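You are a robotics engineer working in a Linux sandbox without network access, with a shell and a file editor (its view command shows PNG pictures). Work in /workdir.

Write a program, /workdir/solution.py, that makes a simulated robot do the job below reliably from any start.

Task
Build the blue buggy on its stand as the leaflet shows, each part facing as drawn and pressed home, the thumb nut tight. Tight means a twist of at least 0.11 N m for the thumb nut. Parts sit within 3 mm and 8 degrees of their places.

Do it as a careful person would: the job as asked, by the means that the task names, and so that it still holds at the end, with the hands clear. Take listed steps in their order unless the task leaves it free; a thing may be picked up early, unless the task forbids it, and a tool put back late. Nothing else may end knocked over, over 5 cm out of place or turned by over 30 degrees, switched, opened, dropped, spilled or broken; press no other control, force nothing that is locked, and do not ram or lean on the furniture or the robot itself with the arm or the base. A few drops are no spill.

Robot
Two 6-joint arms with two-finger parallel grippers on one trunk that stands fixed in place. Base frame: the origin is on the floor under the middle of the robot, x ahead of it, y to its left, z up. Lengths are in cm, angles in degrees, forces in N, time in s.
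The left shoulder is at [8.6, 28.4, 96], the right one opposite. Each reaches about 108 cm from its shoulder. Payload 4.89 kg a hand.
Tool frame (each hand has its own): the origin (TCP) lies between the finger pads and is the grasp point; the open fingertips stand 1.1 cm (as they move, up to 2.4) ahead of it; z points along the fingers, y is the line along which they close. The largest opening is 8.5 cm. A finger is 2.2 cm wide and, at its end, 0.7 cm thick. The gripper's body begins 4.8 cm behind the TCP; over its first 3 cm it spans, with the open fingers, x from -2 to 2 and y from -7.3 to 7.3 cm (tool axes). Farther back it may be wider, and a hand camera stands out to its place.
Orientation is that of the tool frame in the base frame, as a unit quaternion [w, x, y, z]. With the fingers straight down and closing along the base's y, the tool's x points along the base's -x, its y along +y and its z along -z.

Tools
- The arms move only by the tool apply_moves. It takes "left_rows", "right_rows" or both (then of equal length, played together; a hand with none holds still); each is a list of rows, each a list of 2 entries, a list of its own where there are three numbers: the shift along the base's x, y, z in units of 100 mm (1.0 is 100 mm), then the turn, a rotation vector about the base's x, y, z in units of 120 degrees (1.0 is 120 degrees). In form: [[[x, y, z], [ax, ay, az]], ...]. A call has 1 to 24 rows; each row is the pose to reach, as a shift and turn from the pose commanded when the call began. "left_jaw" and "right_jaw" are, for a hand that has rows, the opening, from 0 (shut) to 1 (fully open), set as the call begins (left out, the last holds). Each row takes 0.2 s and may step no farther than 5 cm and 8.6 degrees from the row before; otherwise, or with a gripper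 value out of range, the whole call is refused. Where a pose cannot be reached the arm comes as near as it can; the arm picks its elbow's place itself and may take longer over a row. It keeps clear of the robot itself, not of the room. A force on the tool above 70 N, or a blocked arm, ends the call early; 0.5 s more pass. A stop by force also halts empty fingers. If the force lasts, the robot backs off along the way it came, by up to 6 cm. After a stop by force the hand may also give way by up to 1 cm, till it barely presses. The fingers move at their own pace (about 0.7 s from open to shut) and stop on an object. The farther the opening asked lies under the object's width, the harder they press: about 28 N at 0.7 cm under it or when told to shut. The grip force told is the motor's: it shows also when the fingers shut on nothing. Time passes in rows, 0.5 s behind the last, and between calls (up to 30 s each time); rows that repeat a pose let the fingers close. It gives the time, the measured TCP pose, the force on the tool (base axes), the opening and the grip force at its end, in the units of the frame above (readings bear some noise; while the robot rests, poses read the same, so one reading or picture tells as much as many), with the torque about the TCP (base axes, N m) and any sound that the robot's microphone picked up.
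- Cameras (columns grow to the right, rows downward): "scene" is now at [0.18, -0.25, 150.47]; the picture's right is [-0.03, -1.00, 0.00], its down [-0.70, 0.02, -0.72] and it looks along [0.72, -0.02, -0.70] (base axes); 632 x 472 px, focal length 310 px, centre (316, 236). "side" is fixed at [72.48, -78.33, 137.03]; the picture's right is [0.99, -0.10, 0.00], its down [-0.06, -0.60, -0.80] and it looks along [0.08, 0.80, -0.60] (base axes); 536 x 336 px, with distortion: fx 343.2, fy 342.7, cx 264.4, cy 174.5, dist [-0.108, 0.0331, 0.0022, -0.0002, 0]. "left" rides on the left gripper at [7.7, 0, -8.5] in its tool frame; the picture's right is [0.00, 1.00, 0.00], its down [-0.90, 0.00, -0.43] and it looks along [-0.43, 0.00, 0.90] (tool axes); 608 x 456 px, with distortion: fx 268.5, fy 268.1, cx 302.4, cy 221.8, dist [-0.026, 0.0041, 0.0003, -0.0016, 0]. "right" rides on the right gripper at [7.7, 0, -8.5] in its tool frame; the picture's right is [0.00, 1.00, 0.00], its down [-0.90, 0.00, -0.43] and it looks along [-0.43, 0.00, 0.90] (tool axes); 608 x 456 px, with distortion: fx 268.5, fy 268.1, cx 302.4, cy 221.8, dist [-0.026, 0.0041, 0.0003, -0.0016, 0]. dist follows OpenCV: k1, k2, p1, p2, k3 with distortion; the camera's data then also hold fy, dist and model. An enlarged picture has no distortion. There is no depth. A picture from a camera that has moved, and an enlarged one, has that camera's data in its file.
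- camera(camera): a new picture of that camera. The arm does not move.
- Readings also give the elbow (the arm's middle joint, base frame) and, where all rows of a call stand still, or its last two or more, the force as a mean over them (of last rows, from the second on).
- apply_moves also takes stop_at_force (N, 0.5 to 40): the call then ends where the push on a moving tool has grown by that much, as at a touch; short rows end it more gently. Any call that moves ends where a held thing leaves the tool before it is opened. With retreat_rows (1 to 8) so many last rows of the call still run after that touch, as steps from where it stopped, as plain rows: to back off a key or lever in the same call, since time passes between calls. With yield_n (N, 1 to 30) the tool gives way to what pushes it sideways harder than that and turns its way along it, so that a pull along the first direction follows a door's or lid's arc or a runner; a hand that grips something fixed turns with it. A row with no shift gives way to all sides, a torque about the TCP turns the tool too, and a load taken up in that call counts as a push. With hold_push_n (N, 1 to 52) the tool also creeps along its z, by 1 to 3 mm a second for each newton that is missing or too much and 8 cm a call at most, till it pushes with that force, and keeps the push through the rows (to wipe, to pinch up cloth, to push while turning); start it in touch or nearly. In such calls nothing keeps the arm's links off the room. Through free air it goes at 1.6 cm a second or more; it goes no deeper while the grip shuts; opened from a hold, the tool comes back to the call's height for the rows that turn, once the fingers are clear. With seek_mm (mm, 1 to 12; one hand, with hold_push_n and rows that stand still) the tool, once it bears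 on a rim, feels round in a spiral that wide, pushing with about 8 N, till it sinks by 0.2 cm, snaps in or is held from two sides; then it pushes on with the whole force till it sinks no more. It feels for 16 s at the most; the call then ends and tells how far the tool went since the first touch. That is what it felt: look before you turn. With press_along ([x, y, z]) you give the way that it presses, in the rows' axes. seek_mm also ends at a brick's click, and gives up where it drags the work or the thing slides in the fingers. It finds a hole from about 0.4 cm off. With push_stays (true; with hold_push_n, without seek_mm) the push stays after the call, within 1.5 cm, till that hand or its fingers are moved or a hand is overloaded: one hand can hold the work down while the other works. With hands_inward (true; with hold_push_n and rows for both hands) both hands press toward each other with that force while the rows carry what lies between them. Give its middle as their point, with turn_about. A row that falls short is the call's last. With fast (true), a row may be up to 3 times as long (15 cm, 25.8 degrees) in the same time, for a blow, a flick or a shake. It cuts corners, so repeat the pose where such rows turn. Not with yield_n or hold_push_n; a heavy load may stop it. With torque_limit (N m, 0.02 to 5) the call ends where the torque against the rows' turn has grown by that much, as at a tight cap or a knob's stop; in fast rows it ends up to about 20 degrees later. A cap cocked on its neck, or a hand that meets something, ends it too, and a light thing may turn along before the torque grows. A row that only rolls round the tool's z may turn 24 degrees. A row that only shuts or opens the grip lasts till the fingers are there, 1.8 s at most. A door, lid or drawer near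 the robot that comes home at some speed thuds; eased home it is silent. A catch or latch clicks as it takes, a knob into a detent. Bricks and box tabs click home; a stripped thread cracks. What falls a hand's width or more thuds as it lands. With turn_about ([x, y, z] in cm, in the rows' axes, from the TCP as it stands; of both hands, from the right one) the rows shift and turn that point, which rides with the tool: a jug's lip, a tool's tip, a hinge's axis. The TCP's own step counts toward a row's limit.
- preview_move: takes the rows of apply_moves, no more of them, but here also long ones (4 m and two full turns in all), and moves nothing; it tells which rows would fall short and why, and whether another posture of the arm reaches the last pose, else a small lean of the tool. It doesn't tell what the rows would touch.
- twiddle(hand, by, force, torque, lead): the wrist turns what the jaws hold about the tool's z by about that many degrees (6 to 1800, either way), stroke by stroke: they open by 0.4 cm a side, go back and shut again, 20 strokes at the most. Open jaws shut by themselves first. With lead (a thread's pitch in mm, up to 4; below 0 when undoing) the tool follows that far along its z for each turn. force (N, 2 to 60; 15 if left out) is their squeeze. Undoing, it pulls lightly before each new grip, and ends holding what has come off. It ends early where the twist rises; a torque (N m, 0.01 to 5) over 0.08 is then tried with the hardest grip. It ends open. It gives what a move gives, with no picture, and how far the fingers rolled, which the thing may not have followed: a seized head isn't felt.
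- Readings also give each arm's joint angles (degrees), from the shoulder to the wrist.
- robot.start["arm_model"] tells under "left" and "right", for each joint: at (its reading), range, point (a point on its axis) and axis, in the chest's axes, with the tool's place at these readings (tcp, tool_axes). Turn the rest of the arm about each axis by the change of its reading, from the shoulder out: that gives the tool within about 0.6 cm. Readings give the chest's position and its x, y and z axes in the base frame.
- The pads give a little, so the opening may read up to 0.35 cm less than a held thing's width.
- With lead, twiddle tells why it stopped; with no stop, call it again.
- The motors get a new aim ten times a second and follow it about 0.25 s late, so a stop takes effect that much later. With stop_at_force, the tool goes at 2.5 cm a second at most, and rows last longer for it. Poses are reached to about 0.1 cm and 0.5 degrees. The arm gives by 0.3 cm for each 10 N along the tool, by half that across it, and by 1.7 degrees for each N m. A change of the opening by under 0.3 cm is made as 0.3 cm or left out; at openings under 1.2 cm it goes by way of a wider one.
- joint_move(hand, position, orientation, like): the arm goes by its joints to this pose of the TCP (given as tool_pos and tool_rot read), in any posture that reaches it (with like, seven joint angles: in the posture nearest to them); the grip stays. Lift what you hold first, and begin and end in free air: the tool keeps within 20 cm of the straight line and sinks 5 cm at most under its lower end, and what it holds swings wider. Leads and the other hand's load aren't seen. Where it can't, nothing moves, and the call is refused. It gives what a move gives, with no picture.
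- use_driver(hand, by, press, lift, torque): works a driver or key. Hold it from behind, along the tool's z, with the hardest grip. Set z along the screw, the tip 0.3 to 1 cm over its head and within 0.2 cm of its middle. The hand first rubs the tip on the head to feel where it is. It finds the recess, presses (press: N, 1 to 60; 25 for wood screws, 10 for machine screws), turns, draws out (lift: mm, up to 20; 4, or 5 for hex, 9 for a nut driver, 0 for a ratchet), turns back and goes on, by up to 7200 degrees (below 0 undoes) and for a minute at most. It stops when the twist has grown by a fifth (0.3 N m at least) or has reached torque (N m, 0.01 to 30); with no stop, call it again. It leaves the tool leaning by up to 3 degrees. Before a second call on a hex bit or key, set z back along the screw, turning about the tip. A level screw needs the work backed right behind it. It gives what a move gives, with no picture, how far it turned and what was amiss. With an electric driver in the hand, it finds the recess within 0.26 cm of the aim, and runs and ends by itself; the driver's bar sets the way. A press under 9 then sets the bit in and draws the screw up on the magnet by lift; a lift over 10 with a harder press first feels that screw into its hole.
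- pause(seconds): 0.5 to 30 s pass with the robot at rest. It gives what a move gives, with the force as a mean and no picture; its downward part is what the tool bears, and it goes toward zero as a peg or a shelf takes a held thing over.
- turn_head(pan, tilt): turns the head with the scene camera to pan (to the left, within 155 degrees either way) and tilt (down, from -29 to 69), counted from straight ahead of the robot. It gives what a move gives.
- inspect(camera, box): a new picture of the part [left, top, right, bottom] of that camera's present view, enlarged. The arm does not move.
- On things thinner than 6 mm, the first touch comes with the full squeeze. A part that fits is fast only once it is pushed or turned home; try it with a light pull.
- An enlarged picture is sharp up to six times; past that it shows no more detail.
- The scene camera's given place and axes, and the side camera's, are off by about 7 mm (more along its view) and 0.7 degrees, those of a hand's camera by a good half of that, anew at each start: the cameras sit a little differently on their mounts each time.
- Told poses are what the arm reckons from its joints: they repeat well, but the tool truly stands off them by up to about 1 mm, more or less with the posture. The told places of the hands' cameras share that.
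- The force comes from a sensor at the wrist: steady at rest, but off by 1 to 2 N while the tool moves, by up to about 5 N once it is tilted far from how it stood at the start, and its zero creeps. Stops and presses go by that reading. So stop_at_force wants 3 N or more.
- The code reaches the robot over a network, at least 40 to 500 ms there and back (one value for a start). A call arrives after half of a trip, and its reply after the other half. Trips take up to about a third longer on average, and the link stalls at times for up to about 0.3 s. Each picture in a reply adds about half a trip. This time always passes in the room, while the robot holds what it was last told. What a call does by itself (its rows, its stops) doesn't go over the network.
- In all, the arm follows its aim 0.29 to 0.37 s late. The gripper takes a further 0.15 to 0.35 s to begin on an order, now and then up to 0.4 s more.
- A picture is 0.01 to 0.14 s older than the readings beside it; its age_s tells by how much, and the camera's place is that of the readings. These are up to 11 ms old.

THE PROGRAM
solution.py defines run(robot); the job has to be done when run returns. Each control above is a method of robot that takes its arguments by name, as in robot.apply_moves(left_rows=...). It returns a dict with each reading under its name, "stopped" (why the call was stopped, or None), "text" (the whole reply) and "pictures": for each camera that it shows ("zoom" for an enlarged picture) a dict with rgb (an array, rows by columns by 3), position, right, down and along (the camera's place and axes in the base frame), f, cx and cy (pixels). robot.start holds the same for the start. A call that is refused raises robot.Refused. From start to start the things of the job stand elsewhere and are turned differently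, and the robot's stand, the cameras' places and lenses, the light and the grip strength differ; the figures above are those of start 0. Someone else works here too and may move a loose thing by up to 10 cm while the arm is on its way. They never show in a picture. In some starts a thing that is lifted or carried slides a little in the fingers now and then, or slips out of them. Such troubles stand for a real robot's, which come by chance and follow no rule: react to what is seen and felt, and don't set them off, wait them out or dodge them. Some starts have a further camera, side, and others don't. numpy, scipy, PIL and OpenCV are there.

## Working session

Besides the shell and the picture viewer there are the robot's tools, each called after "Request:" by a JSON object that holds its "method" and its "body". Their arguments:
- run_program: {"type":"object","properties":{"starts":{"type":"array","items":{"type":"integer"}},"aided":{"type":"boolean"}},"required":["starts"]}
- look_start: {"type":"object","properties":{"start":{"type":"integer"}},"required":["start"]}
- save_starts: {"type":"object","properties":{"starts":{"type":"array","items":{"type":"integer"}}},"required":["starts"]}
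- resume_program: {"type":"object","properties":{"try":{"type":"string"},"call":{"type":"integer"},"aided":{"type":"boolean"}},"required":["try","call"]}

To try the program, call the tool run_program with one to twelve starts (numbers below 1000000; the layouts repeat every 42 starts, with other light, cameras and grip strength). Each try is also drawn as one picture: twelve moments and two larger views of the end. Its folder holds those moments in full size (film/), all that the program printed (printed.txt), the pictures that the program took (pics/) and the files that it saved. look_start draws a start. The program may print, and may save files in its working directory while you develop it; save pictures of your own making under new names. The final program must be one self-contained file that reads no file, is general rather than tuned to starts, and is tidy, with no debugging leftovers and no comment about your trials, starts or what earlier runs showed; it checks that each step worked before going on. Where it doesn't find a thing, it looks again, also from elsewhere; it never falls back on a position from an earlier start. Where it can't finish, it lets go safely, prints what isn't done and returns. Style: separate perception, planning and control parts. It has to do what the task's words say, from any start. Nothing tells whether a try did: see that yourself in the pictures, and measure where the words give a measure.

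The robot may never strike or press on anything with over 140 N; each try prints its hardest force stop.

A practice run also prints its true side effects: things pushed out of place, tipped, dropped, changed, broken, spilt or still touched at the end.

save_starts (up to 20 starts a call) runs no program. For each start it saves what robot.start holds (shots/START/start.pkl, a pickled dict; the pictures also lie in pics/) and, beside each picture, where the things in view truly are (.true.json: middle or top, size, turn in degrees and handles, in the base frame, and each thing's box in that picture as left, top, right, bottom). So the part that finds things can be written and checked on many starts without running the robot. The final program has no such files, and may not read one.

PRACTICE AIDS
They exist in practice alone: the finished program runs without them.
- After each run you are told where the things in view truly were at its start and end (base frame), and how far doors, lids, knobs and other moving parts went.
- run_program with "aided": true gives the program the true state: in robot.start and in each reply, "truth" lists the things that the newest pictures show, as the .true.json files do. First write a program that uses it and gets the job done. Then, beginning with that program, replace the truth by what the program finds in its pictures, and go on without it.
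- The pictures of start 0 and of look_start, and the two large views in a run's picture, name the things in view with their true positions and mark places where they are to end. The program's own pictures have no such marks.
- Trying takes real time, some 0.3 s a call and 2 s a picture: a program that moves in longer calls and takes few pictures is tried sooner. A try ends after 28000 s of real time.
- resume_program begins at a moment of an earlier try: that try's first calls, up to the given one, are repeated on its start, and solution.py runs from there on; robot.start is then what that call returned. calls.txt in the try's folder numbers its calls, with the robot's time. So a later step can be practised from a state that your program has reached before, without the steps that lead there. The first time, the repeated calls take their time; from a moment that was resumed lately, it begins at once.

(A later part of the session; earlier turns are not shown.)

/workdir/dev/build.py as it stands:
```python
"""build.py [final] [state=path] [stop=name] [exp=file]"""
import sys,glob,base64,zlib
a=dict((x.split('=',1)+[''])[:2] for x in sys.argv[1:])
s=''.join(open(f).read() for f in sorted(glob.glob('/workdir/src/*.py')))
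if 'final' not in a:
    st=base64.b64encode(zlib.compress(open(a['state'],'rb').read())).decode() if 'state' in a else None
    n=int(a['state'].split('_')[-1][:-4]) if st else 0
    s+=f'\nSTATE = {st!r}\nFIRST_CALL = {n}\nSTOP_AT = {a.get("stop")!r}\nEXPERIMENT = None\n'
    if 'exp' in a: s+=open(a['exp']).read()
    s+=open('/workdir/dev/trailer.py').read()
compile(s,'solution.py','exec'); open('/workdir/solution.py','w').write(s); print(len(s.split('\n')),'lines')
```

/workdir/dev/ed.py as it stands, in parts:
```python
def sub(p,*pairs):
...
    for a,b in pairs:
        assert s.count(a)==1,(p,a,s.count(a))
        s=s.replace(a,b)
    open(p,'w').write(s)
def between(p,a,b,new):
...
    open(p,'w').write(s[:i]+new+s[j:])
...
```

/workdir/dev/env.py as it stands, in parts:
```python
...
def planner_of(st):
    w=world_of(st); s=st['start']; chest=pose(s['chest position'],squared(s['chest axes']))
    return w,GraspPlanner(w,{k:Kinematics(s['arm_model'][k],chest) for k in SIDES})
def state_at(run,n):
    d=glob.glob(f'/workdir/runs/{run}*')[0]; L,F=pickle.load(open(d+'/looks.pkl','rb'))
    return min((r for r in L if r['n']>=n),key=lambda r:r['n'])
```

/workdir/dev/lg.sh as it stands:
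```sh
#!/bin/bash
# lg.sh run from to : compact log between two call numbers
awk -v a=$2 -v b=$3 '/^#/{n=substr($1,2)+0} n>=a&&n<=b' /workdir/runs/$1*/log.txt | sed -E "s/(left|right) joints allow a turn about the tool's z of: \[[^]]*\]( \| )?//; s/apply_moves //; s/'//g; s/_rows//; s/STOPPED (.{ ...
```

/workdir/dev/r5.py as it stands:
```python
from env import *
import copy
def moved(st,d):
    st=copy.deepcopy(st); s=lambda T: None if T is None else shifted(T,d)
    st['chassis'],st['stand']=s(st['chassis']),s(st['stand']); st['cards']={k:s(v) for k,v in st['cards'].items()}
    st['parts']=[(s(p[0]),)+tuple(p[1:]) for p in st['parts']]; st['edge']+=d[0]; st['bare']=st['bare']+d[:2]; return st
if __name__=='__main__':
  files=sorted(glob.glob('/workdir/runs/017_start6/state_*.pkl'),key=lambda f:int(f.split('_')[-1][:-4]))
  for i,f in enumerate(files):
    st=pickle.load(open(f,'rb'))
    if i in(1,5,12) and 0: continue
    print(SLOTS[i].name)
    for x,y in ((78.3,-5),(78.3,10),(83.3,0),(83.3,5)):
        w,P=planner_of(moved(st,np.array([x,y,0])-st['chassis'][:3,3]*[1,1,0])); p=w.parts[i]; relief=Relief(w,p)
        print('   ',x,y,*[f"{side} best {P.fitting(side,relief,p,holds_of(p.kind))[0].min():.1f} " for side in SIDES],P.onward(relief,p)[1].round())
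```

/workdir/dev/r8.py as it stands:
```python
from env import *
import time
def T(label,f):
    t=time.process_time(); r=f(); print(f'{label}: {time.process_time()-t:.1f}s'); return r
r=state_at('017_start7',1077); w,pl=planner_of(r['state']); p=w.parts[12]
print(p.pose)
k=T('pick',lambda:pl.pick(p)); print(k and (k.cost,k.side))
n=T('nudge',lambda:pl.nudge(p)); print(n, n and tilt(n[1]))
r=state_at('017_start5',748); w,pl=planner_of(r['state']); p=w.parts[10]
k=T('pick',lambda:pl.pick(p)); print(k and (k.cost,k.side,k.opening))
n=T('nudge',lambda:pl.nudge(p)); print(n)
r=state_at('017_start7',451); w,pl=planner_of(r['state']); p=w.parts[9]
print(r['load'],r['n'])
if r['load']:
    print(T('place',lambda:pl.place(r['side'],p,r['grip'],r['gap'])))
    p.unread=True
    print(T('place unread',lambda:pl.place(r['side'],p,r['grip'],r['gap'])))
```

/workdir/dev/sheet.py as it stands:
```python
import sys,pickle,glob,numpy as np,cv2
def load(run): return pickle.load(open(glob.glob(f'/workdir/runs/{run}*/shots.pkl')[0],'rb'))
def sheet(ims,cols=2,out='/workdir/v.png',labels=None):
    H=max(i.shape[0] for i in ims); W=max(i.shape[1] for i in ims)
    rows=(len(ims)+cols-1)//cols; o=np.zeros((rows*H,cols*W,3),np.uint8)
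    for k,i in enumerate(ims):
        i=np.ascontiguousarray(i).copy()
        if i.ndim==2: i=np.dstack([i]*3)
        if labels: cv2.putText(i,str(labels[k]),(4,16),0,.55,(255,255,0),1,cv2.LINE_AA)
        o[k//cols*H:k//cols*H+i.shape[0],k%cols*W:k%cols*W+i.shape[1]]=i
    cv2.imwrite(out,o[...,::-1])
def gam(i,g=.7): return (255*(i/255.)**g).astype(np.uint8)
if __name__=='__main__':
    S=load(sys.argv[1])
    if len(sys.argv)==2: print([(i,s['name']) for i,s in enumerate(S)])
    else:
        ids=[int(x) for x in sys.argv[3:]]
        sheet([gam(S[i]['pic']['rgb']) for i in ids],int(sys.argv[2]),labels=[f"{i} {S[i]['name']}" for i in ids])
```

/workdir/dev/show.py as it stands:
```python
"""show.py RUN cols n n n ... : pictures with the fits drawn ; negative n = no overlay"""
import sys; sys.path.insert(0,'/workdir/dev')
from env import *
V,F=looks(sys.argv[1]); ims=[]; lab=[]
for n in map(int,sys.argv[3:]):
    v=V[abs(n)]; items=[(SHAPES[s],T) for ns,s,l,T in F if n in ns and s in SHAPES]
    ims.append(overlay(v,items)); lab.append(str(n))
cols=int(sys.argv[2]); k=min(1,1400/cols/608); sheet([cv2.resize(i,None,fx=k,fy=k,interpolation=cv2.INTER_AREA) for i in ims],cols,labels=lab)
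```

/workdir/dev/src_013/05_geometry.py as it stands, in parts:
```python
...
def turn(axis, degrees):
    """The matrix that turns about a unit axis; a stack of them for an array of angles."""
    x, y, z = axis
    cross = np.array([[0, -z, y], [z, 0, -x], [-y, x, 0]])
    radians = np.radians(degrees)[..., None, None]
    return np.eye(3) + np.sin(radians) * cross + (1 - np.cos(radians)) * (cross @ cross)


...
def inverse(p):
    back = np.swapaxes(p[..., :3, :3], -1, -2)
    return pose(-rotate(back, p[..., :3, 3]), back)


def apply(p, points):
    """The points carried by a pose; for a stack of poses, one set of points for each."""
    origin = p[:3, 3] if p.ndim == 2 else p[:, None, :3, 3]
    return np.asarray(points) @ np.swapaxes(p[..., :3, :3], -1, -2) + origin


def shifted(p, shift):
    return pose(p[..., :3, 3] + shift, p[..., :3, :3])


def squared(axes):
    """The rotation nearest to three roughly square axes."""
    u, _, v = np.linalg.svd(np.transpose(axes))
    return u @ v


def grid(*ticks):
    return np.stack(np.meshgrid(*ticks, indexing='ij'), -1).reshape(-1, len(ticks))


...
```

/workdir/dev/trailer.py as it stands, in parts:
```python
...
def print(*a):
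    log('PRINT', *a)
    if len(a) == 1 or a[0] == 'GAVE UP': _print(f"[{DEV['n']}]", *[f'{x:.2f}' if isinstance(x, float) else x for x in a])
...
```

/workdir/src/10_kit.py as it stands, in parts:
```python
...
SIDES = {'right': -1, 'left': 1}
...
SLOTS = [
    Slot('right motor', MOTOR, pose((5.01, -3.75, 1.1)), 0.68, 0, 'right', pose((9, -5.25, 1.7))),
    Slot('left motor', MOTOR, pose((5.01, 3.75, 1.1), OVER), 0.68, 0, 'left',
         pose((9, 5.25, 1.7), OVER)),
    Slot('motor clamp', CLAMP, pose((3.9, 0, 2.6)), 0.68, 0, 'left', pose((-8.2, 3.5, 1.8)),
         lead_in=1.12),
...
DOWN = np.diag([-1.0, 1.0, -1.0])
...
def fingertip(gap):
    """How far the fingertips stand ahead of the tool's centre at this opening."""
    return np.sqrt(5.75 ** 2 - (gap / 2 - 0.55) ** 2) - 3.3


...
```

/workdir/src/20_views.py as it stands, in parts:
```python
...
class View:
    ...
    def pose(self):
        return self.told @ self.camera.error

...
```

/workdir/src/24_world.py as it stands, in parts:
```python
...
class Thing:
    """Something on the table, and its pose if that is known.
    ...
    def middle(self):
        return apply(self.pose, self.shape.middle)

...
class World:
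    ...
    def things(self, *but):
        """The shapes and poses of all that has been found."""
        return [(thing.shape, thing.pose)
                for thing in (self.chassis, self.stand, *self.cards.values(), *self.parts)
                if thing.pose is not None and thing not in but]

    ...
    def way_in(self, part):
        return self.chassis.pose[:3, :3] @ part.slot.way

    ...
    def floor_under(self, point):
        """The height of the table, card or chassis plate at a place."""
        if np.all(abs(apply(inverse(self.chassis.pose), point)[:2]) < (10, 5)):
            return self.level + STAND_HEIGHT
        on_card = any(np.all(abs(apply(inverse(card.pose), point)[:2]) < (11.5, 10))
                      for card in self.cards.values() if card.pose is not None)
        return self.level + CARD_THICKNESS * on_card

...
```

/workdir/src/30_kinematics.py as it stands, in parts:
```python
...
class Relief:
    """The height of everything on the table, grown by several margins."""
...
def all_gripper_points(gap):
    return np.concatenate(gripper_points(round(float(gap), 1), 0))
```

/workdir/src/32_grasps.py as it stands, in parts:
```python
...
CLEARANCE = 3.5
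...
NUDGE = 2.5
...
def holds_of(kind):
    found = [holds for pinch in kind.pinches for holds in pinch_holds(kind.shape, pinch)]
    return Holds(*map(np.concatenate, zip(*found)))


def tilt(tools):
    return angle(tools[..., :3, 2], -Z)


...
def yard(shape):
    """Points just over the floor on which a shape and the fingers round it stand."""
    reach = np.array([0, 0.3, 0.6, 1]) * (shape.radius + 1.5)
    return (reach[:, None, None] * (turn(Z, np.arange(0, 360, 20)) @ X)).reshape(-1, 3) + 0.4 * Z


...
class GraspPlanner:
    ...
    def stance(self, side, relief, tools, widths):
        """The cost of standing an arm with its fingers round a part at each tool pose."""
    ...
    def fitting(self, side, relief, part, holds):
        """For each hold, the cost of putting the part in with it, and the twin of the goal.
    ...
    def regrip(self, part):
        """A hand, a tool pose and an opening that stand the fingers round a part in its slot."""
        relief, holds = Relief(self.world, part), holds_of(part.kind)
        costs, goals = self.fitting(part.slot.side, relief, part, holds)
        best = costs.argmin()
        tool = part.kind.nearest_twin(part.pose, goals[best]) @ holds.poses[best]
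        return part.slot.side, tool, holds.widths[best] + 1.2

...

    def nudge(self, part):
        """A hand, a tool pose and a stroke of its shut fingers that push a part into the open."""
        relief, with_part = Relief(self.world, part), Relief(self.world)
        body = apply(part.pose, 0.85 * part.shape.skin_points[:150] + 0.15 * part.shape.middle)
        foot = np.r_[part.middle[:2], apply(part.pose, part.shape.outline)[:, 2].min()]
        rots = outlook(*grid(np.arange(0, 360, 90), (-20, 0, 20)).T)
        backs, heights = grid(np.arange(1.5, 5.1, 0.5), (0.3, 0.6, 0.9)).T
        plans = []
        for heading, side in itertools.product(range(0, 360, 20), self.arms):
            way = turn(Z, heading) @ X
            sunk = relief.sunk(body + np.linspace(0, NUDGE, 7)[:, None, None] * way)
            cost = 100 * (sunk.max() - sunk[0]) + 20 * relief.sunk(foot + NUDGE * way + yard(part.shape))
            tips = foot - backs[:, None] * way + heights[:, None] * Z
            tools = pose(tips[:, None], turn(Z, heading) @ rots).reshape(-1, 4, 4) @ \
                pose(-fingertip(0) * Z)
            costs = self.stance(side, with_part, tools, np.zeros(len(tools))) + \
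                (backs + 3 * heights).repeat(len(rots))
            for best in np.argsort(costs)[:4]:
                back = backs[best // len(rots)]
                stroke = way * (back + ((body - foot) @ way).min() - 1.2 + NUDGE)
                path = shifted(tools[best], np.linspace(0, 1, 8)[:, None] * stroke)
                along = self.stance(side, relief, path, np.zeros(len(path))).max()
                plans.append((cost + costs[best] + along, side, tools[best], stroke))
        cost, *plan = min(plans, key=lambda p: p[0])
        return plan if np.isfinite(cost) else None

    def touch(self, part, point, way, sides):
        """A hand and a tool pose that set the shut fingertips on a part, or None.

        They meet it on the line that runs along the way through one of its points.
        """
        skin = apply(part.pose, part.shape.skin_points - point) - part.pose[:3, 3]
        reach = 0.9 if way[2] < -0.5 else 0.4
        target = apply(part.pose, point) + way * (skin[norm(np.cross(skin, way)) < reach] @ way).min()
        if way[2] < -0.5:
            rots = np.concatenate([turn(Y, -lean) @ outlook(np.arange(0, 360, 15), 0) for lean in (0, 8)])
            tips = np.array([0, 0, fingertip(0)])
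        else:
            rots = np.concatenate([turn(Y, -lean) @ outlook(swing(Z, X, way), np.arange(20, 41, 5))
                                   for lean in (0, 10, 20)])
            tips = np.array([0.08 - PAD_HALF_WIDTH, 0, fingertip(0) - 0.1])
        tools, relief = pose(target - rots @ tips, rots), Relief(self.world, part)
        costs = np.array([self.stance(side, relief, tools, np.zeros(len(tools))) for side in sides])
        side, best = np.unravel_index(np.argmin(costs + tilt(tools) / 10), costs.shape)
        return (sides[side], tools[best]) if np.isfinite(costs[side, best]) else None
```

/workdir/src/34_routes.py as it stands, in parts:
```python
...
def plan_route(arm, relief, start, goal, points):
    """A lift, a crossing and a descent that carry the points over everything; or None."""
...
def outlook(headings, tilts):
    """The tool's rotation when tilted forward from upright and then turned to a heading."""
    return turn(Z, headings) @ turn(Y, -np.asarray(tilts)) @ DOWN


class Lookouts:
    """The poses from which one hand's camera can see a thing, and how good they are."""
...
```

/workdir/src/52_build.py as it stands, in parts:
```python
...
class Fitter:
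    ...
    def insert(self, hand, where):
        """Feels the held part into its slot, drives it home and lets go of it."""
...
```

```bash
cd /workdir/dev; cat > r9.py <<'E'
from env import *
r=state_at('017_start7',1077); w,pl=planner_of(r['state']); part=w.parts[12]; self=pl
print('level',w.level,'card',w.cards['left'].pose[:3,3], apply(inverse(w.cards['left'].pose),part.middle))
relief, with_part = Relief(self.world, part), Relief(self.world)
body = apply(part.pose, 0.85 * part.shape.skin_points[:150] + 0.15 * part.shape.middle)
foot = np.r_[part.middle[:2], apply(part.pose, part.shape.outline)[:, 2].min()]
print(foot)
rots = outlook(*grid(np.arange(0, 360, 90), (-20, 0, 20)).T)
backs, heights = grid(np.arange(1.5, 5.1, 0.5), (0.3, 0.6, 0.9)).T
for heading, side in itertools.product(range(0, 360, 40), self.arms):
    way = turn(Z, heading) @ X
    sunk = relief.sunk(body + np.linspace(0, NUDGE, 7)[:, None, None] * way)
    cost = 100 * (sunk.max() - sunk[0]) + 20 * relief.sunk(foot + NUDGE * way + yard(part.shape))
    tips = foot - backs[:, None] * way + heights[:, None] * Z
    tools = pose(tips[:, None], turn(Z, heading) @ rots).reshape(-1, 4, 4) @ pose(-fingertip(0) * Z)
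    costs = self.stance(side, with_part, tools, np.zeros(len(tools))) +  (backs + 3 * heights).repeat(len(rots))
    al=[]
    for best in np.argsort(costs)[:4]:
        back = backs[best // len(rots)]
        stroke = way * (back + ((body - foot) @ way).min() - 1.2 + NUDGE)
        path = shifted(tools[best], np.linspace(0, 1, 8)[:, None] * stroke)
        al.append((costs[best],self.stance(side, relief, path, np.zeros(len(path))).max()))
    print(heading,side,round(cost,1),np.isfinite(costs).sum(),np.array(al).ravel())
E
python3 r9.py; python3 show.py 017_start7 2 1077 1080 2>&1 | tail -3; cd ..; dev/lg.sh 017_start7 1070 1085 200
```

```text
level 73.9851147628317 card [77.15 19.09 73.98] [-6.55 -7.82  1.31]
[70.85 11.07 74.61]
0 right 0.3 85 [6.3   inf 6.46  inf 6.51  inf 6.67  inf]
0 left 0.3 85 [6.3   inf 6.5   inf 6.74  inf 6.8   inf]
40 right 1.1 132 [5.51  inf 5.8   inf 5.8   inf 6.    inf]
40 left 1.1 142 [5.5   inf 5.51  inf 5.8   inf 5.95  inf]
80 right 5.5 43 [5.51  inf 5.51  inf 5.76  inf 5.76  inf]
80 left 5.5 41 [5.5   inf 5.5   inf 5.64  inf 5.64  inf]
120 right 36.6 58 [5.01  inf 5.01  inf 5.51  inf 5.51  inf]
120 left 36.6 79 [5.    inf 5.04  inf 5.5   inf 5.54  inf]
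160 right 59.6 145 [5.03  inf 5.03  inf 5.34  inf 5.35  inf]
160 left 59.6 131 [5.    inf 5.3   inf 5.3   inf 5.46  inf]
200 right 3.5 48 [5.56  inf 6.07  inf 6.24  inf 6.44  inf]
200 left 3.5 64 [5.5   inf 5.63  inf 5.95  inf 6.    inf]
240 right 0.3 113 [5.37  inf 5.54  inf 5.56  inf 5.73  inf]
240 left 0.3 147 [5.3 inf 5.3 inf 5.5 inf 5.5 inf]
280 right 0.3 89 [5.84  inf 5.84  inf 6.04  inf 6.04  inf]
280 left 0.3 113 [5.8 inf 5.8 inf 6.  inf 6.  inf]
320 right 0.0 48 [6.81  inf 6.81  inf 7.01  inf 7.01  inf]
320 left 0.0 56 [6.8   inf 7.    inf 7.09  inf 7.24  inf]
#1070 None inspect {camera: left, box: [239, 172, 370, 270]}  
   FIT track_chassis chassis [1067, 1070] e0.74 p0.62 n308 [78.26  0.01 80.56] up [-0. -0.  1.] [-0.07  0.04  0.03 -0.28  0.08 -0.44]
   FIT _check lamp [1067, 1070] e0.80 p0.54 n477 [69.64 -3.7  80.39] up [ 0.02 -0.05  1.  ] [-0.06 -0.    0.24 -3.21 -0.63  0.69]
   FIT _check lamp [1067, 1070] e0.80 p0.55 n477 [69.63 -3.7  80.39] up [ 0.02 -0.05  1.  ] [-0.05  0.05  0.02 -2.35 -0.96  0.79]
   MISFIT right lamp [0.02 0.05 2.65] [-0.05  0.05  0.02 -2.34 -0.98  0.78]
===== install left lamp from call 1070 real 2845
   PICK left lamp None
PRINT left lamp: the fingers cant get at it
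== locate left lamp
#1071 2276.9 {left: 4, left_jaw: 1.0} -> [68.64, 7.4, 86.98] F[0.1, 0.8, 0.2] gap 8.51  hardest press of base, trunk or arm so far: 63 N | stops so far: 4
#1072 None inspect {camera: left, box: [251, 182, 356, 261]}  
#1073 2280.8 {left: 13, left_jaw: 1.0} -> [69.94, 10.35, 87.49] F[0.2, 0.5, -0.1] gap 8.51  hardest press of base, trunk or arm so far: 63 N | stops so far: 4
#1074 2283.5 {left: 9} -> [70.85, 12.44, 87.68] F[-0.1, 0.1, 0.3] gap 8.51  hardest press of base, trunk or arm so far: 63 N | stops so far: 4
#1075 None inspect {camera: left, box: [251, 183, 357, 262]}  
   FIT find_near lamp [1072, 1075] e0.81 p0.57 n491 [70.85 11.07 75.29] up [-0.   -0.98  0.2 ] [ 0.02 -0.01 -0.02 -0.24  0.04  0.3 ]
   PICK left lamp None
PRINT left lamp: the fingers cant get at it
== locate left lamp
#1076 2286.7 {left: 1, left_jaw: 1.0} -> [70.85, 12.44, 87.68] F[-0.1, 0.1, 0.0] gap 8.51  hardest press of base, trunk or arm so far: 63 N | stops so far: 4
#1077 None inspect {camera: left, box: [252, 183, 357, 262]}  
#1078 2290.3 {left: 12, left_jaw: 1.0} -> [68.89, 9.6, 87.24] F[0.6, 0.6, 0.0] gap 8.51  hardest press of base, trunk or arm so far: 63 N | stops so far: 4
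#1079 2292.6 {left: 7} -> [67.77, 8.07, 86.99] F[0.8, 1.4, 0.1] gap 8.51  hardest press of base, trunk or arm so far: 63 N | stops so far: 4
#1080 None inspect {camera: left, box: [251, 182, 356, 261]}  
   FIT find_near lamp [1077, 1080] e0.80 p0.59 n465 [70.83 11.07 75.28] up [-0.01 -0.98  0.2 ] [-0.02  0.   -0.01 -0.08 -0.15 -0.27]
   PICK left lamp None
PRINT left lamp: the fingers cant get at it
== locate left lamp
#1081 2295.6 {left: 1, left_jaw: 1.0} -> [67.76, 8.06, 86.99] F[0.9, 1.1, 0.1] gap 8.51  hardest press of base, trunk or arm so far: 63 N | stops so far: 4
#1082 None inspect {camera: left, box: [251, 183, 356, 261]}  
#1083 2299.3 {left: 12, left_jaw: 1.0} -> [69.78, 12.76, 87.01] F[-0.3, 0.4, 0.0] gap 8.51  hardest press of base, trunk or arm so far: 63 N | stops so far: 4
#1084 2301.6 {left: 7} -> [70.84, 15.39, 86.98] F[0.6, 0.0, 0.2] gap 8.51  hardest press of base, trunk or arm so far: 63 N | stops so far: 4
#1085 None inspect {camera: left, box: [251, 182, 356, 261]}  
   FIT find_near lamp [1082, 1085] e0.80 p0.60 n513 [70.83 11.07 75.28] up [-0.   -0.98  0.2 ] [-0.    0.   -0.    0.05  0.04  0.05]
   PICK left lamp None
PRINT left lamp: the fingers cant get at it
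== locate left lamp
```

View /workdir/v.png

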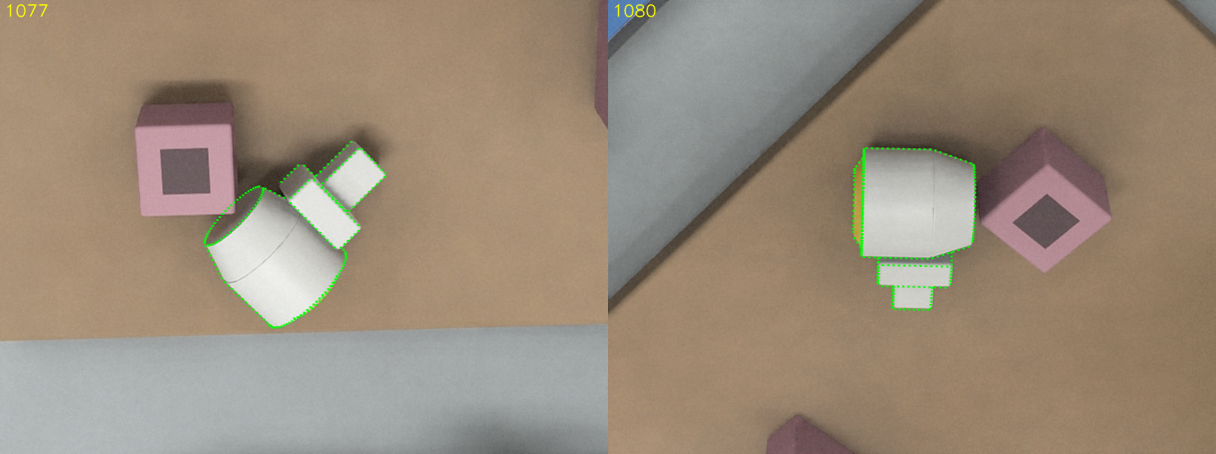

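```bash
cd /workdir/dev; cat ed.py; cat > /tmp/e.py <<'E'
import sys; sys.path.insert(0,'/workdir/dev')
from ed import *
between(G,'    def nudge(self, part):','    def touch(self, part','''    def nudge(self, part):
        """A hand, a tool pose and a stroke of its shut fingers that push a part into the open."""
        relief, with_part = Relief(self.world, part), Relief(self.world)
        body = apply(part.pose, 0.85 * part.shape.skin_points[:150] + 0.15 * part.shape.middle)
        foot = np.r_[part.middle[:2], apply(part.pose, part.shape.outline)[:, 2].min()]
        rots = outlook(*grid(np.arange(0, 360, 90), (-20, 0, 20)).T)
        offsets = grid([-2.1], np.arange(-3, 4) * 0.4, (0.3, 0.6, 0.9))
        shut, plans = np.zeros(len(offsets) * len(rots)), []
        for frame, side in itertools.product(turn(Z, np.arange(0, 360, 20)), self.arms):
            way, stroke = frame @ X, frame @ X * (NUDGE + 1)
            tips = foot + offsets @ frame.T + way * ((body - foot) @ way).min()
            tools = pose(tips[:, None], frame @ rots).reshape(-1, 4, 4) @ pose(-fingertip(0) * Z)
            costs = self.stance(side, with_part, tools, shut) + \\
                3 * abs(offsets[:, 1:]).sum(1).repeat(len(rots))
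            for share in (0.33, 0.67, 1):
                costs += self.stance(side, relief, shifted(tools, share * stroke), shut) / 3
            sunk = relief.sunk(body + np.linspace(0, NUDGE, 7)[:, None, None] * way)
            costs += 100 * (sunk.max() - sunk[0]) + \\
                20 * relief.sunk(foot + NUDGE * way + yard(part.shape))
            plans.append((costs.min(), side, tools[costs.argmin()], stroke))
        cost, *plan = min(plans, key=lambda p: p[0])
        return plan if np.isfinite(cost) else None

''')
E
python3 /tmp/e.py; python3 r8.py
```

```text
def sub(p,*pairs):
    p=p if p[0]=='/' else '/workdir/'+p; s=open(p).read()
    for a,b in pairs:
        assert s.count(a)==1,(p,a,s.count(a))
        s=s.replace(a,b)
    open(p,'w').write(s)
def between(p,a,b,new):
    p=p if p[0]=='/' else '/workdir/'+p; s=open(p).read(); i=s.index(a); j=s.index(b,i) if b else len(s)
    open(p,'w').write(s[:i]+new+s[j:])
K,V,F,W,N,G,R,C,S,B=(f'src/{n}.py' for n in '10_kit 20_views 22_search 24_world 30_kinematics 32_grasps 34_routes 40_control 50_scout 52_build'.split()); GEO='src/05_geometry.py'
[[-0.68 -0.14 -0.72 70.43]
 [ 0.73 -0.14 -0.67 10.63]
 [-0.   -0.98  0.2  75.41]
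 [ 0.    0.    0.    1.  ]]
pick: 0.9s
None
nudge: 2.6s
['left', array([[-0.87,  0.5 ,  0.  , 72.85],
       [ 0.5 ,  0.87,  0.  , 13.73],
       [ 0.  ,  0.  , -1.  , 77.63],
       [ 0.  ,  0.  ,  0.  ,  1.  ]]), array([-1.75, -3.03,  0.  ])] 0.0
pick: 1.3s
(np.float64(23.02260261872583), 'left', np.float64(6.0))
nudge: 1.6s
['left', array([[ 0.17,  0.98,  0.  , 82.99],
       [ 0.98, -0.17,  0.  , 11.46],
       [ 0.  ,  0.  , -1.  , 78.04],
       [ 0.  ,  0.  ,  0.  ,  1.  ]]), array([0.61, 3.45, 0.  ])]
receiver 451
place: 1.6s
(array([[  0.  ,   0.87,   0.5 ,  78.28],
       [ -0.  ,   0.5 ,  -0.87, -13.4 ],
       [ -1.  ,   0.  ,   0.  ,  75.25],
       [  0.  ,   0.  ,   0.  ,   1.  ]]), False)
place unread: 1.2s
(array([[  0.  ,   0.87,   0.5 ,  78.28],
       [ -0.  ,   0.5 ,  -0.87, -13.4 ],
       [ -1.  ,   0.  ,   0.  ,  75.25],
       [  0.  ,   0.  ,   0.  ,   1.  ]]), False)
```

```bash
cd /workdir/dev; cat > /tmp/e.py <<'E'
import sys; sys.path.insert(0,'/workdir/dev')
from ed import *
sub(G,('''            costs += 100 * (sunk.max() - sunk[0]) + \\
                20 * relief.sunk(foot + NUDGE * way + yard(part.shape))
''','''            drop = foot[2] - self.world.floor_under(foot + (NUDGE + 1) * way)
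            costs += 100 * (sunk.max() - sunk[0]) + 12 * np.clip(drop, 0, 1) + \\
                20 * relief.sunk(foot + NUDGE * way + yard(part.shape))
'''))
E
python3 /tmp/e.py; python3 r8.py | head -12
cat > r10.py <<'E'
from env import *
from r5 import moved
import time
files=sorted(glob.glob('/workdir/runs/017_start6/state_*.pkl'),key=lambda f:int(f.split('_')[-1][:-4]))
park={s:pose((52,47*k,106),DOWN) for s,k in SIDES.items()}
for i,f in enumerate(files):
    st=pickle.load(open(f,'rb'))
    for x,y in ((78.3,-5),(78.3,10),(83.3,0),(83.3,5),(83.3,-5),(83.3,10)):
        w,P=planner_of(moved(st,np.array([x,y,0])-st['chassis'][:3,3]*[1,1,0])); p=w.parts[i]; relief=Relief(w,p); H=holds_of(p.kind); out=[]
        for side in SIDES:
            c,g=P.fitting(side,relief,p,H); k=c.argmin()
            if np.isinf(c[k]): out.append(f'{side} none'); continue
            goal=shifted(g[k],-w.way_in(p)*p.slot.hover)@H.poses[k]
            pts=np.concatenate([all_gripper_points(H.widths[k]),apply(inverse(H.poses[k]),p.shape.skin_points[:300])])
            t=time.process_time()
            r=plan_route(P.arms[side],relief,park[side],goal,pts)
            r2=plan_route(P.arms[side],Relief(w),shifted(g[k]@H.poses[k],CLEARANCE*Z),park[side],all_gripper_points(8.5))
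            lo=Lookouts(P.arms[side],pose((7.7,0,-8.5),squared([[0,1,0],[-.9,0,-.43],[-.43,0,.9]])),Relief(w),Thing(p.shape,w.goal(p)),w.things(p),23)
            out.append(f'{side} {c[k]:.1f} tilt {tilt(goal):.0f} route {r is not None} back {r2 is not None} looks {len(lo.tools)}')
        print(SLOTS[i].name,x,y,*out,sep=' | ')
E
timeout 570 python3 r10.py
```

```text
[[-0.68 -0.14 -0.72 70.43]
 [ 0.73 -0.14 -0.67 10.63]
 [-0.   -0.98  0.2  75.41]
 [ 0.    0.    0.    1.  ]]
pick: 0.9s
None
nudge: 2.7s
['left', array([[-0.6 ,  0.77, -0.22, 73.95],
       [ 0.72,  0.64,  0.26, 12.58],
       [ 0.34,  0.  , -0.94, 77.79],
       [ 0.  ,  0.  ,  0.  ,  1.  ]]), array([-2.68, -2.25,  0.  ])] 19.999999999999993
pick: 1.3s
right motor | 78.3 | -5 | right 1.6 tilt 0 route True back True looks 112 | left 1.9 tilt 7 route True back True looks 43
right motor | 78.3 | 10 | right 1.8 tilt 7 route True back True looks 77 | left 1.7 tilt 0 route True back True looks 106
right motor | 83.3 | 0 | right 1.8 tilt 7 route True back True looks 83 | left 2.3 tilt 7 route True back True looks 40
right motor | 83.3 | 5 | right 2.0 tilt 7 route True back True looks 43 | left 1.8 tilt 7 route True back True looks 44
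right motor | 83.3 | -5 | right 1.7 tilt 0 route True back True looks 98 | left 2.7 tilt 15 route True back True looks 32
right motor | 83.3 | 10 | right 2.4 tilt 15 route True back True looks 38 | left 1.8 tilt 7 route True back True looks 87
left motor | 78.3 | -5 | right 1.7 tilt 0 route True back True looks 100 | left 1.7 tilt 0 route True back True looks 100
left motor | 78.3 | 10 | right 2.5 tilt 15 route True back True looks 36 | left 1.6 tilt 0 route True back True looks 117
left motor | 83.3 | 0 | right 2.3 tilt 7 route True back True looks 40 | left 1.8 tilt 7 route True back True looks 83
left motor | 83.3 | 5 | right 2.7 tilt 15 route True back True looks 32 | left 1.7 tilt 0 route True back True looks 98
left motor | 83.3 | -5 | right 1.8 tilt 7 route True back True looks 44 | left 2.0 tilt 7 route True back True looks 43
left motor | 83.3 | 10 | right 3.3 tilt 22 route True back True looks 24 | left 1.7 tilt 0 route True back True looks 103
motor clamp | 78.3 | -5 | right 0.7 tilt 0 route True back True looks 103 | left 0.9 tilt 8 route True back True looks 50
motor clamp | 78.3 | 10 | right 1.3 tilt 15 route True back True looks 38 | left 0.7 tilt 0 route True back True looks 108
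motor clamp | 83.3 | 0 | right 1.3 tilt 15 route True back True looks 40 | left 1.3 tilt 15 route True back True looks 40
motor clamp | 83.3 | 5 | right 1.9 tilt 22 route True back True looks 32 | left 0.9 tilt 8 route True back True looks 58
motor clamp | 83.3 | -5 | right 0.9 tilt 7 route True back True looks 57 | left 1.9 tilt 23 route True back True looks 32
motor clamp | 83.3 | 10 | right 2.9 tilt 30 route True back True looks 29 | left 0.8 tilt 0 route True back True looks 89
thumb nut | 78.3 | -5 | right 0.3 tilt 0 route True back True looks 102 | left 0.9 tilt 0 route True back True looks 44
thumb nut | 78.3 | 10 | right none | left 0.2 tilt 0 route True back True looks 107
thumb nut | 83.3 | 0 | right 4.5 tilt 3 route True back True looks 40 | left 4.5 tilt 3 route True back True looks 40
thumb nut | 83.3 | 5 | right none | left 0.7 tilt 0 route True back True looks 52
thumb nut | 83.3 | -5 | right 0.8 tilt 0 route True back True looks 52 | left none
thumb nut | 83.3 | 10 | right none | left 0.4 tilt 0 route True back True looks 86
right wheel | 78.3 | -5 | right 1.8 tilt 8 route True back True looks 108 | left none
right wheel | 78.3 | 10 | right 1.9 tilt 21 route True back True looks 51 | left none
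right wheel | 83.3 | 0 | right 1.9 tilt 21 route True back True looks 55 | left none
right wheel | 83.3 | 5 | right 1.9 tilt 21 route True back True looks 41 | left none
right wheel | 83.3 | -5 | right 1.9 tilt 21 route True back True looks 87 | left none
right wheel | 83.3 | 10 | right 1.9 tilt 21 route True back True looks 34 | left none
left wheel | 78.3 | -5 | right none | left 1.9 tilt 21 route True back True looks 94
left wheel | 78.3 | 10 | right none | left 1.8 tilt 7 route True back True looks 111
left wheel | 83.3 | 0 | right none | left 1.9 tilt 21 route True back True looks 56
left wheel | 83.3 | 5 | right none | left 1.9 tilt 21 route True back True looks 87
left wheel | 83.3 | -5 | right none | left 1.9 tilt 21 route True back True looks 41
left wheel | 83.3 | 10 | right none | left 1.9 tilt 7 route True back True looks 98
controller | 78.3 | -5 | right 3.2 tilt 7 route True back True looks 121 | left 3.3 tilt 8 route True back True looks 107
controller | 78.3 | 10 | right 3.3 tilt 7 route True back True looks 100 | left 3.2 tilt 8 route True back True looks 126
controller | 83.3 | 0 | right 3.3 tilt 7 route True back True looks 103 | left 3.3 tilt 8 route True back True looks 104
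controller | 83.3 | 5 | right 3.3 tilt 7 route True back True looks 92 | left 3.3 tilt 8 route True back True looks 110
controller | 83.3 | -5 | right 3.3 tilt 7 route True back True looks 110 | left 3.3 tilt 8 route True back True looks 93
controller | 83.3 | 10 | right 3.4 tilt 7 route True back True looks 45 | left 3.2 tilt 8 route True back True looks 117
driver shield | 78.3 | -5 | right 0.4 tilt 8 route True back True looks 121 | left 0.5 tilt 0 route True back True looks 106
driver shield | 78.3 | 10 | right 0.5 tilt 0 route True back True looks 98 | left 0.4 tilt 8 route True back True looks 126
driver shield | 83.3 | 0 | right 0.5 tilt 0 route True back True looks 102 | left 0.5 tilt 0 route True back True looks 102
driver shield | 83.3 | 5 | right 0.6 tilt 0 route True back True looks 88 | left 0.5 tilt 0 route True back True looks 110
driver shield | 83.3 | -5 | right 0.5 tilt 8 route True back True looks 110 | left 0.6 tilt 0 route True back True looks 88
driver shield | 83.3 | 10 | right 1.0 tilt 7 route True back True looks 43 | left 0.5 tilt 8 route True back True looks 117
battery pack | 78.3 | -5 | right 2.2 tilt 7 route True back True looks 80 | left 3.1 tilt 15 route True back True looks 38
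battery pack | 78.3 | 10 | right 3.8 tilt 15 route True back True looks 31 | left 2.1 tilt 0 route True back True looks 97
battery pack | 83.3 | 0 | right 3.4 tilt 15 route True back True looks 32 | left 3.4 tilt 15 route True back True looks 32
battery pack | 83.3 | 5 | right 4.2 tilt 22 route True back True looks 25 | left 3.1 tilt 15 route True back True looks 36
battery pack | 83.3 | -5 | right 3.1 tilt 15 route True back True looks 36 | left 4.2 tilt 22 route True back True looks 25
battery pack | 83.3 | 10 | right 5.4 tilt 30 route True back True looks 15 | left 2.6 tilt 7 route True back True looks 41
receiver | 78.3 | -5 | right 1.3 tilt 0 route True back True looks 111 | left 1.3 tilt 0 route True back True looks 97
receiver | 78.3 | 10 | right 1.6 tilt 7 route True back True looks 58 | left 1.3 tilt 0 route True back True looks 117
receiver | 83.3 | 0 | right 1.5 tilt 0 route True back True looks 81 | left 1.5 tilt 0 route True back True looks 81
receiver | 83.3 | 5 | right 1.7 tilt 7 route True back True looks 43 | left 1.3 tilt 0 route True back True looks 99
receiver | 83.3 | -5 | right 1.3 tilt 0 route True back True looks 99 | left 1.7 tilt 7 route True back True looks 43
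receiver | 83.3 | 10 | right 2.3 tilt 15 route True back True looks 36 | left 1.3 tilt 0 route True back True looks 103
distance sensor | 78.3 | -5 | right 0.6 tilt 0 route True back True looks 129 | left 0.6 tilt 0 route True back True looks 119
distance sensor | 78.3 | 10 | right 0.6 tilt 0 route True back True looks 111 | left 0.6 tilt 0 route True back True looks 134
distance sensor | 83.3 | 0 | right 0.6 tilt 0 route True back True looks 113 | left 0.6 tilt 0 route True back True looks 113
distance sensor | 83.3 | 5 | right 0.6 tilt 0 route True back True looks 107 | left 0.6 tilt 0 route True back True looks 122
distance sensor | 83.3 | -5 | right 0.6 tilt 0 route True back True looks 122 | left 0.6 tilt 0 route True back True looks 107
distance sensor | 83.3 | 10 | right 0.6 tilt 0 route True back True looks 101 | left 0.6 tilt 0 route True back True looks 126
right lamp | 78.3 | -5 | right 0.2 tilt 0 route True back True looks 133 | left 0.2 tilt 0 route True back True looks 112
right lamp | 78.3 | 10 | right 0.2 tilt 0 route True back True looks 117 | left 0.2 tilt 0 route True back True looks 130
right lamp | 83.3 | 0 | right 0.2 tilt 0 route True back True looks 120 | left 0.2 tilt 0 route True back True looks 108
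right lamp | 83.3 | 5 | right 0.2 tilt 0 route True back True looks 111 | left 0.2 tilt 0 route True back True looks 114
right lamp | 83.3 | -5 | right 0.2 tilt 0 route True back True looks 126 | left 0.2 tilt 0 route True back True looks 102
right lamp | 83.3 | 10 | right 0.2 tilt 0 route True back True looks 104 | left 0.2 tilt 0 route True back True looks 122
left lamp | 78.3 | -5 | right 0.2 tilt 0 route True back True looks 124 | left 0.2 tilt 0 route True back True looks 122
left lamp | 78.3 | 10 | right 0.2 tilt 0 route True back True looks 103 | left 0.2 tilt 0 route True back True looks 135
left lamp | 83.3 | 0 | right 0.2 tilt 0 route True back True looks 108 | left 0.2 tilt 0 route True back True looks 120
left lamp | 83.3 | 5 | right 0.2 tilt 0 route True back True looks 102 | left 0.2 tilt 0 route True back True looks 126
left lamp | 83.3 | -5 | right 0.2 tilt 0 route True back True looks 114 | left 0.2 tilt 0 route True back True looks 111
left lamp | 83.3 | 10 | right 0.4 tilt 7 route True back True looks 81 | left 0.2 tilt 0 route True back True looks 129
```

```bash
cd /workdir/dev; cat > /tmp/e.py <<'E'
import sys; sys.path.insert(0,'/workdir/dev')
from ed import *
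sub(G,('''        costs, goals = self.fitting(part.slot.side, relief, part, holds)
        best = costs.argmin()
''','''        side, costs, goals = min(((side, *self.fitting(side, relief, part, holds))
                                  for side in self.arms), key=lambda plan: plan[1].min())
        best = costs.argmin()
'''),('return part.slot.side, tool, holds.widths[best] + 1.2','return side, tool, holds.widths[best] + 1.2'))
E
python3 /tmp/e.py; cd ..; python3 dev/build.py
```

```text
2776 lines
```

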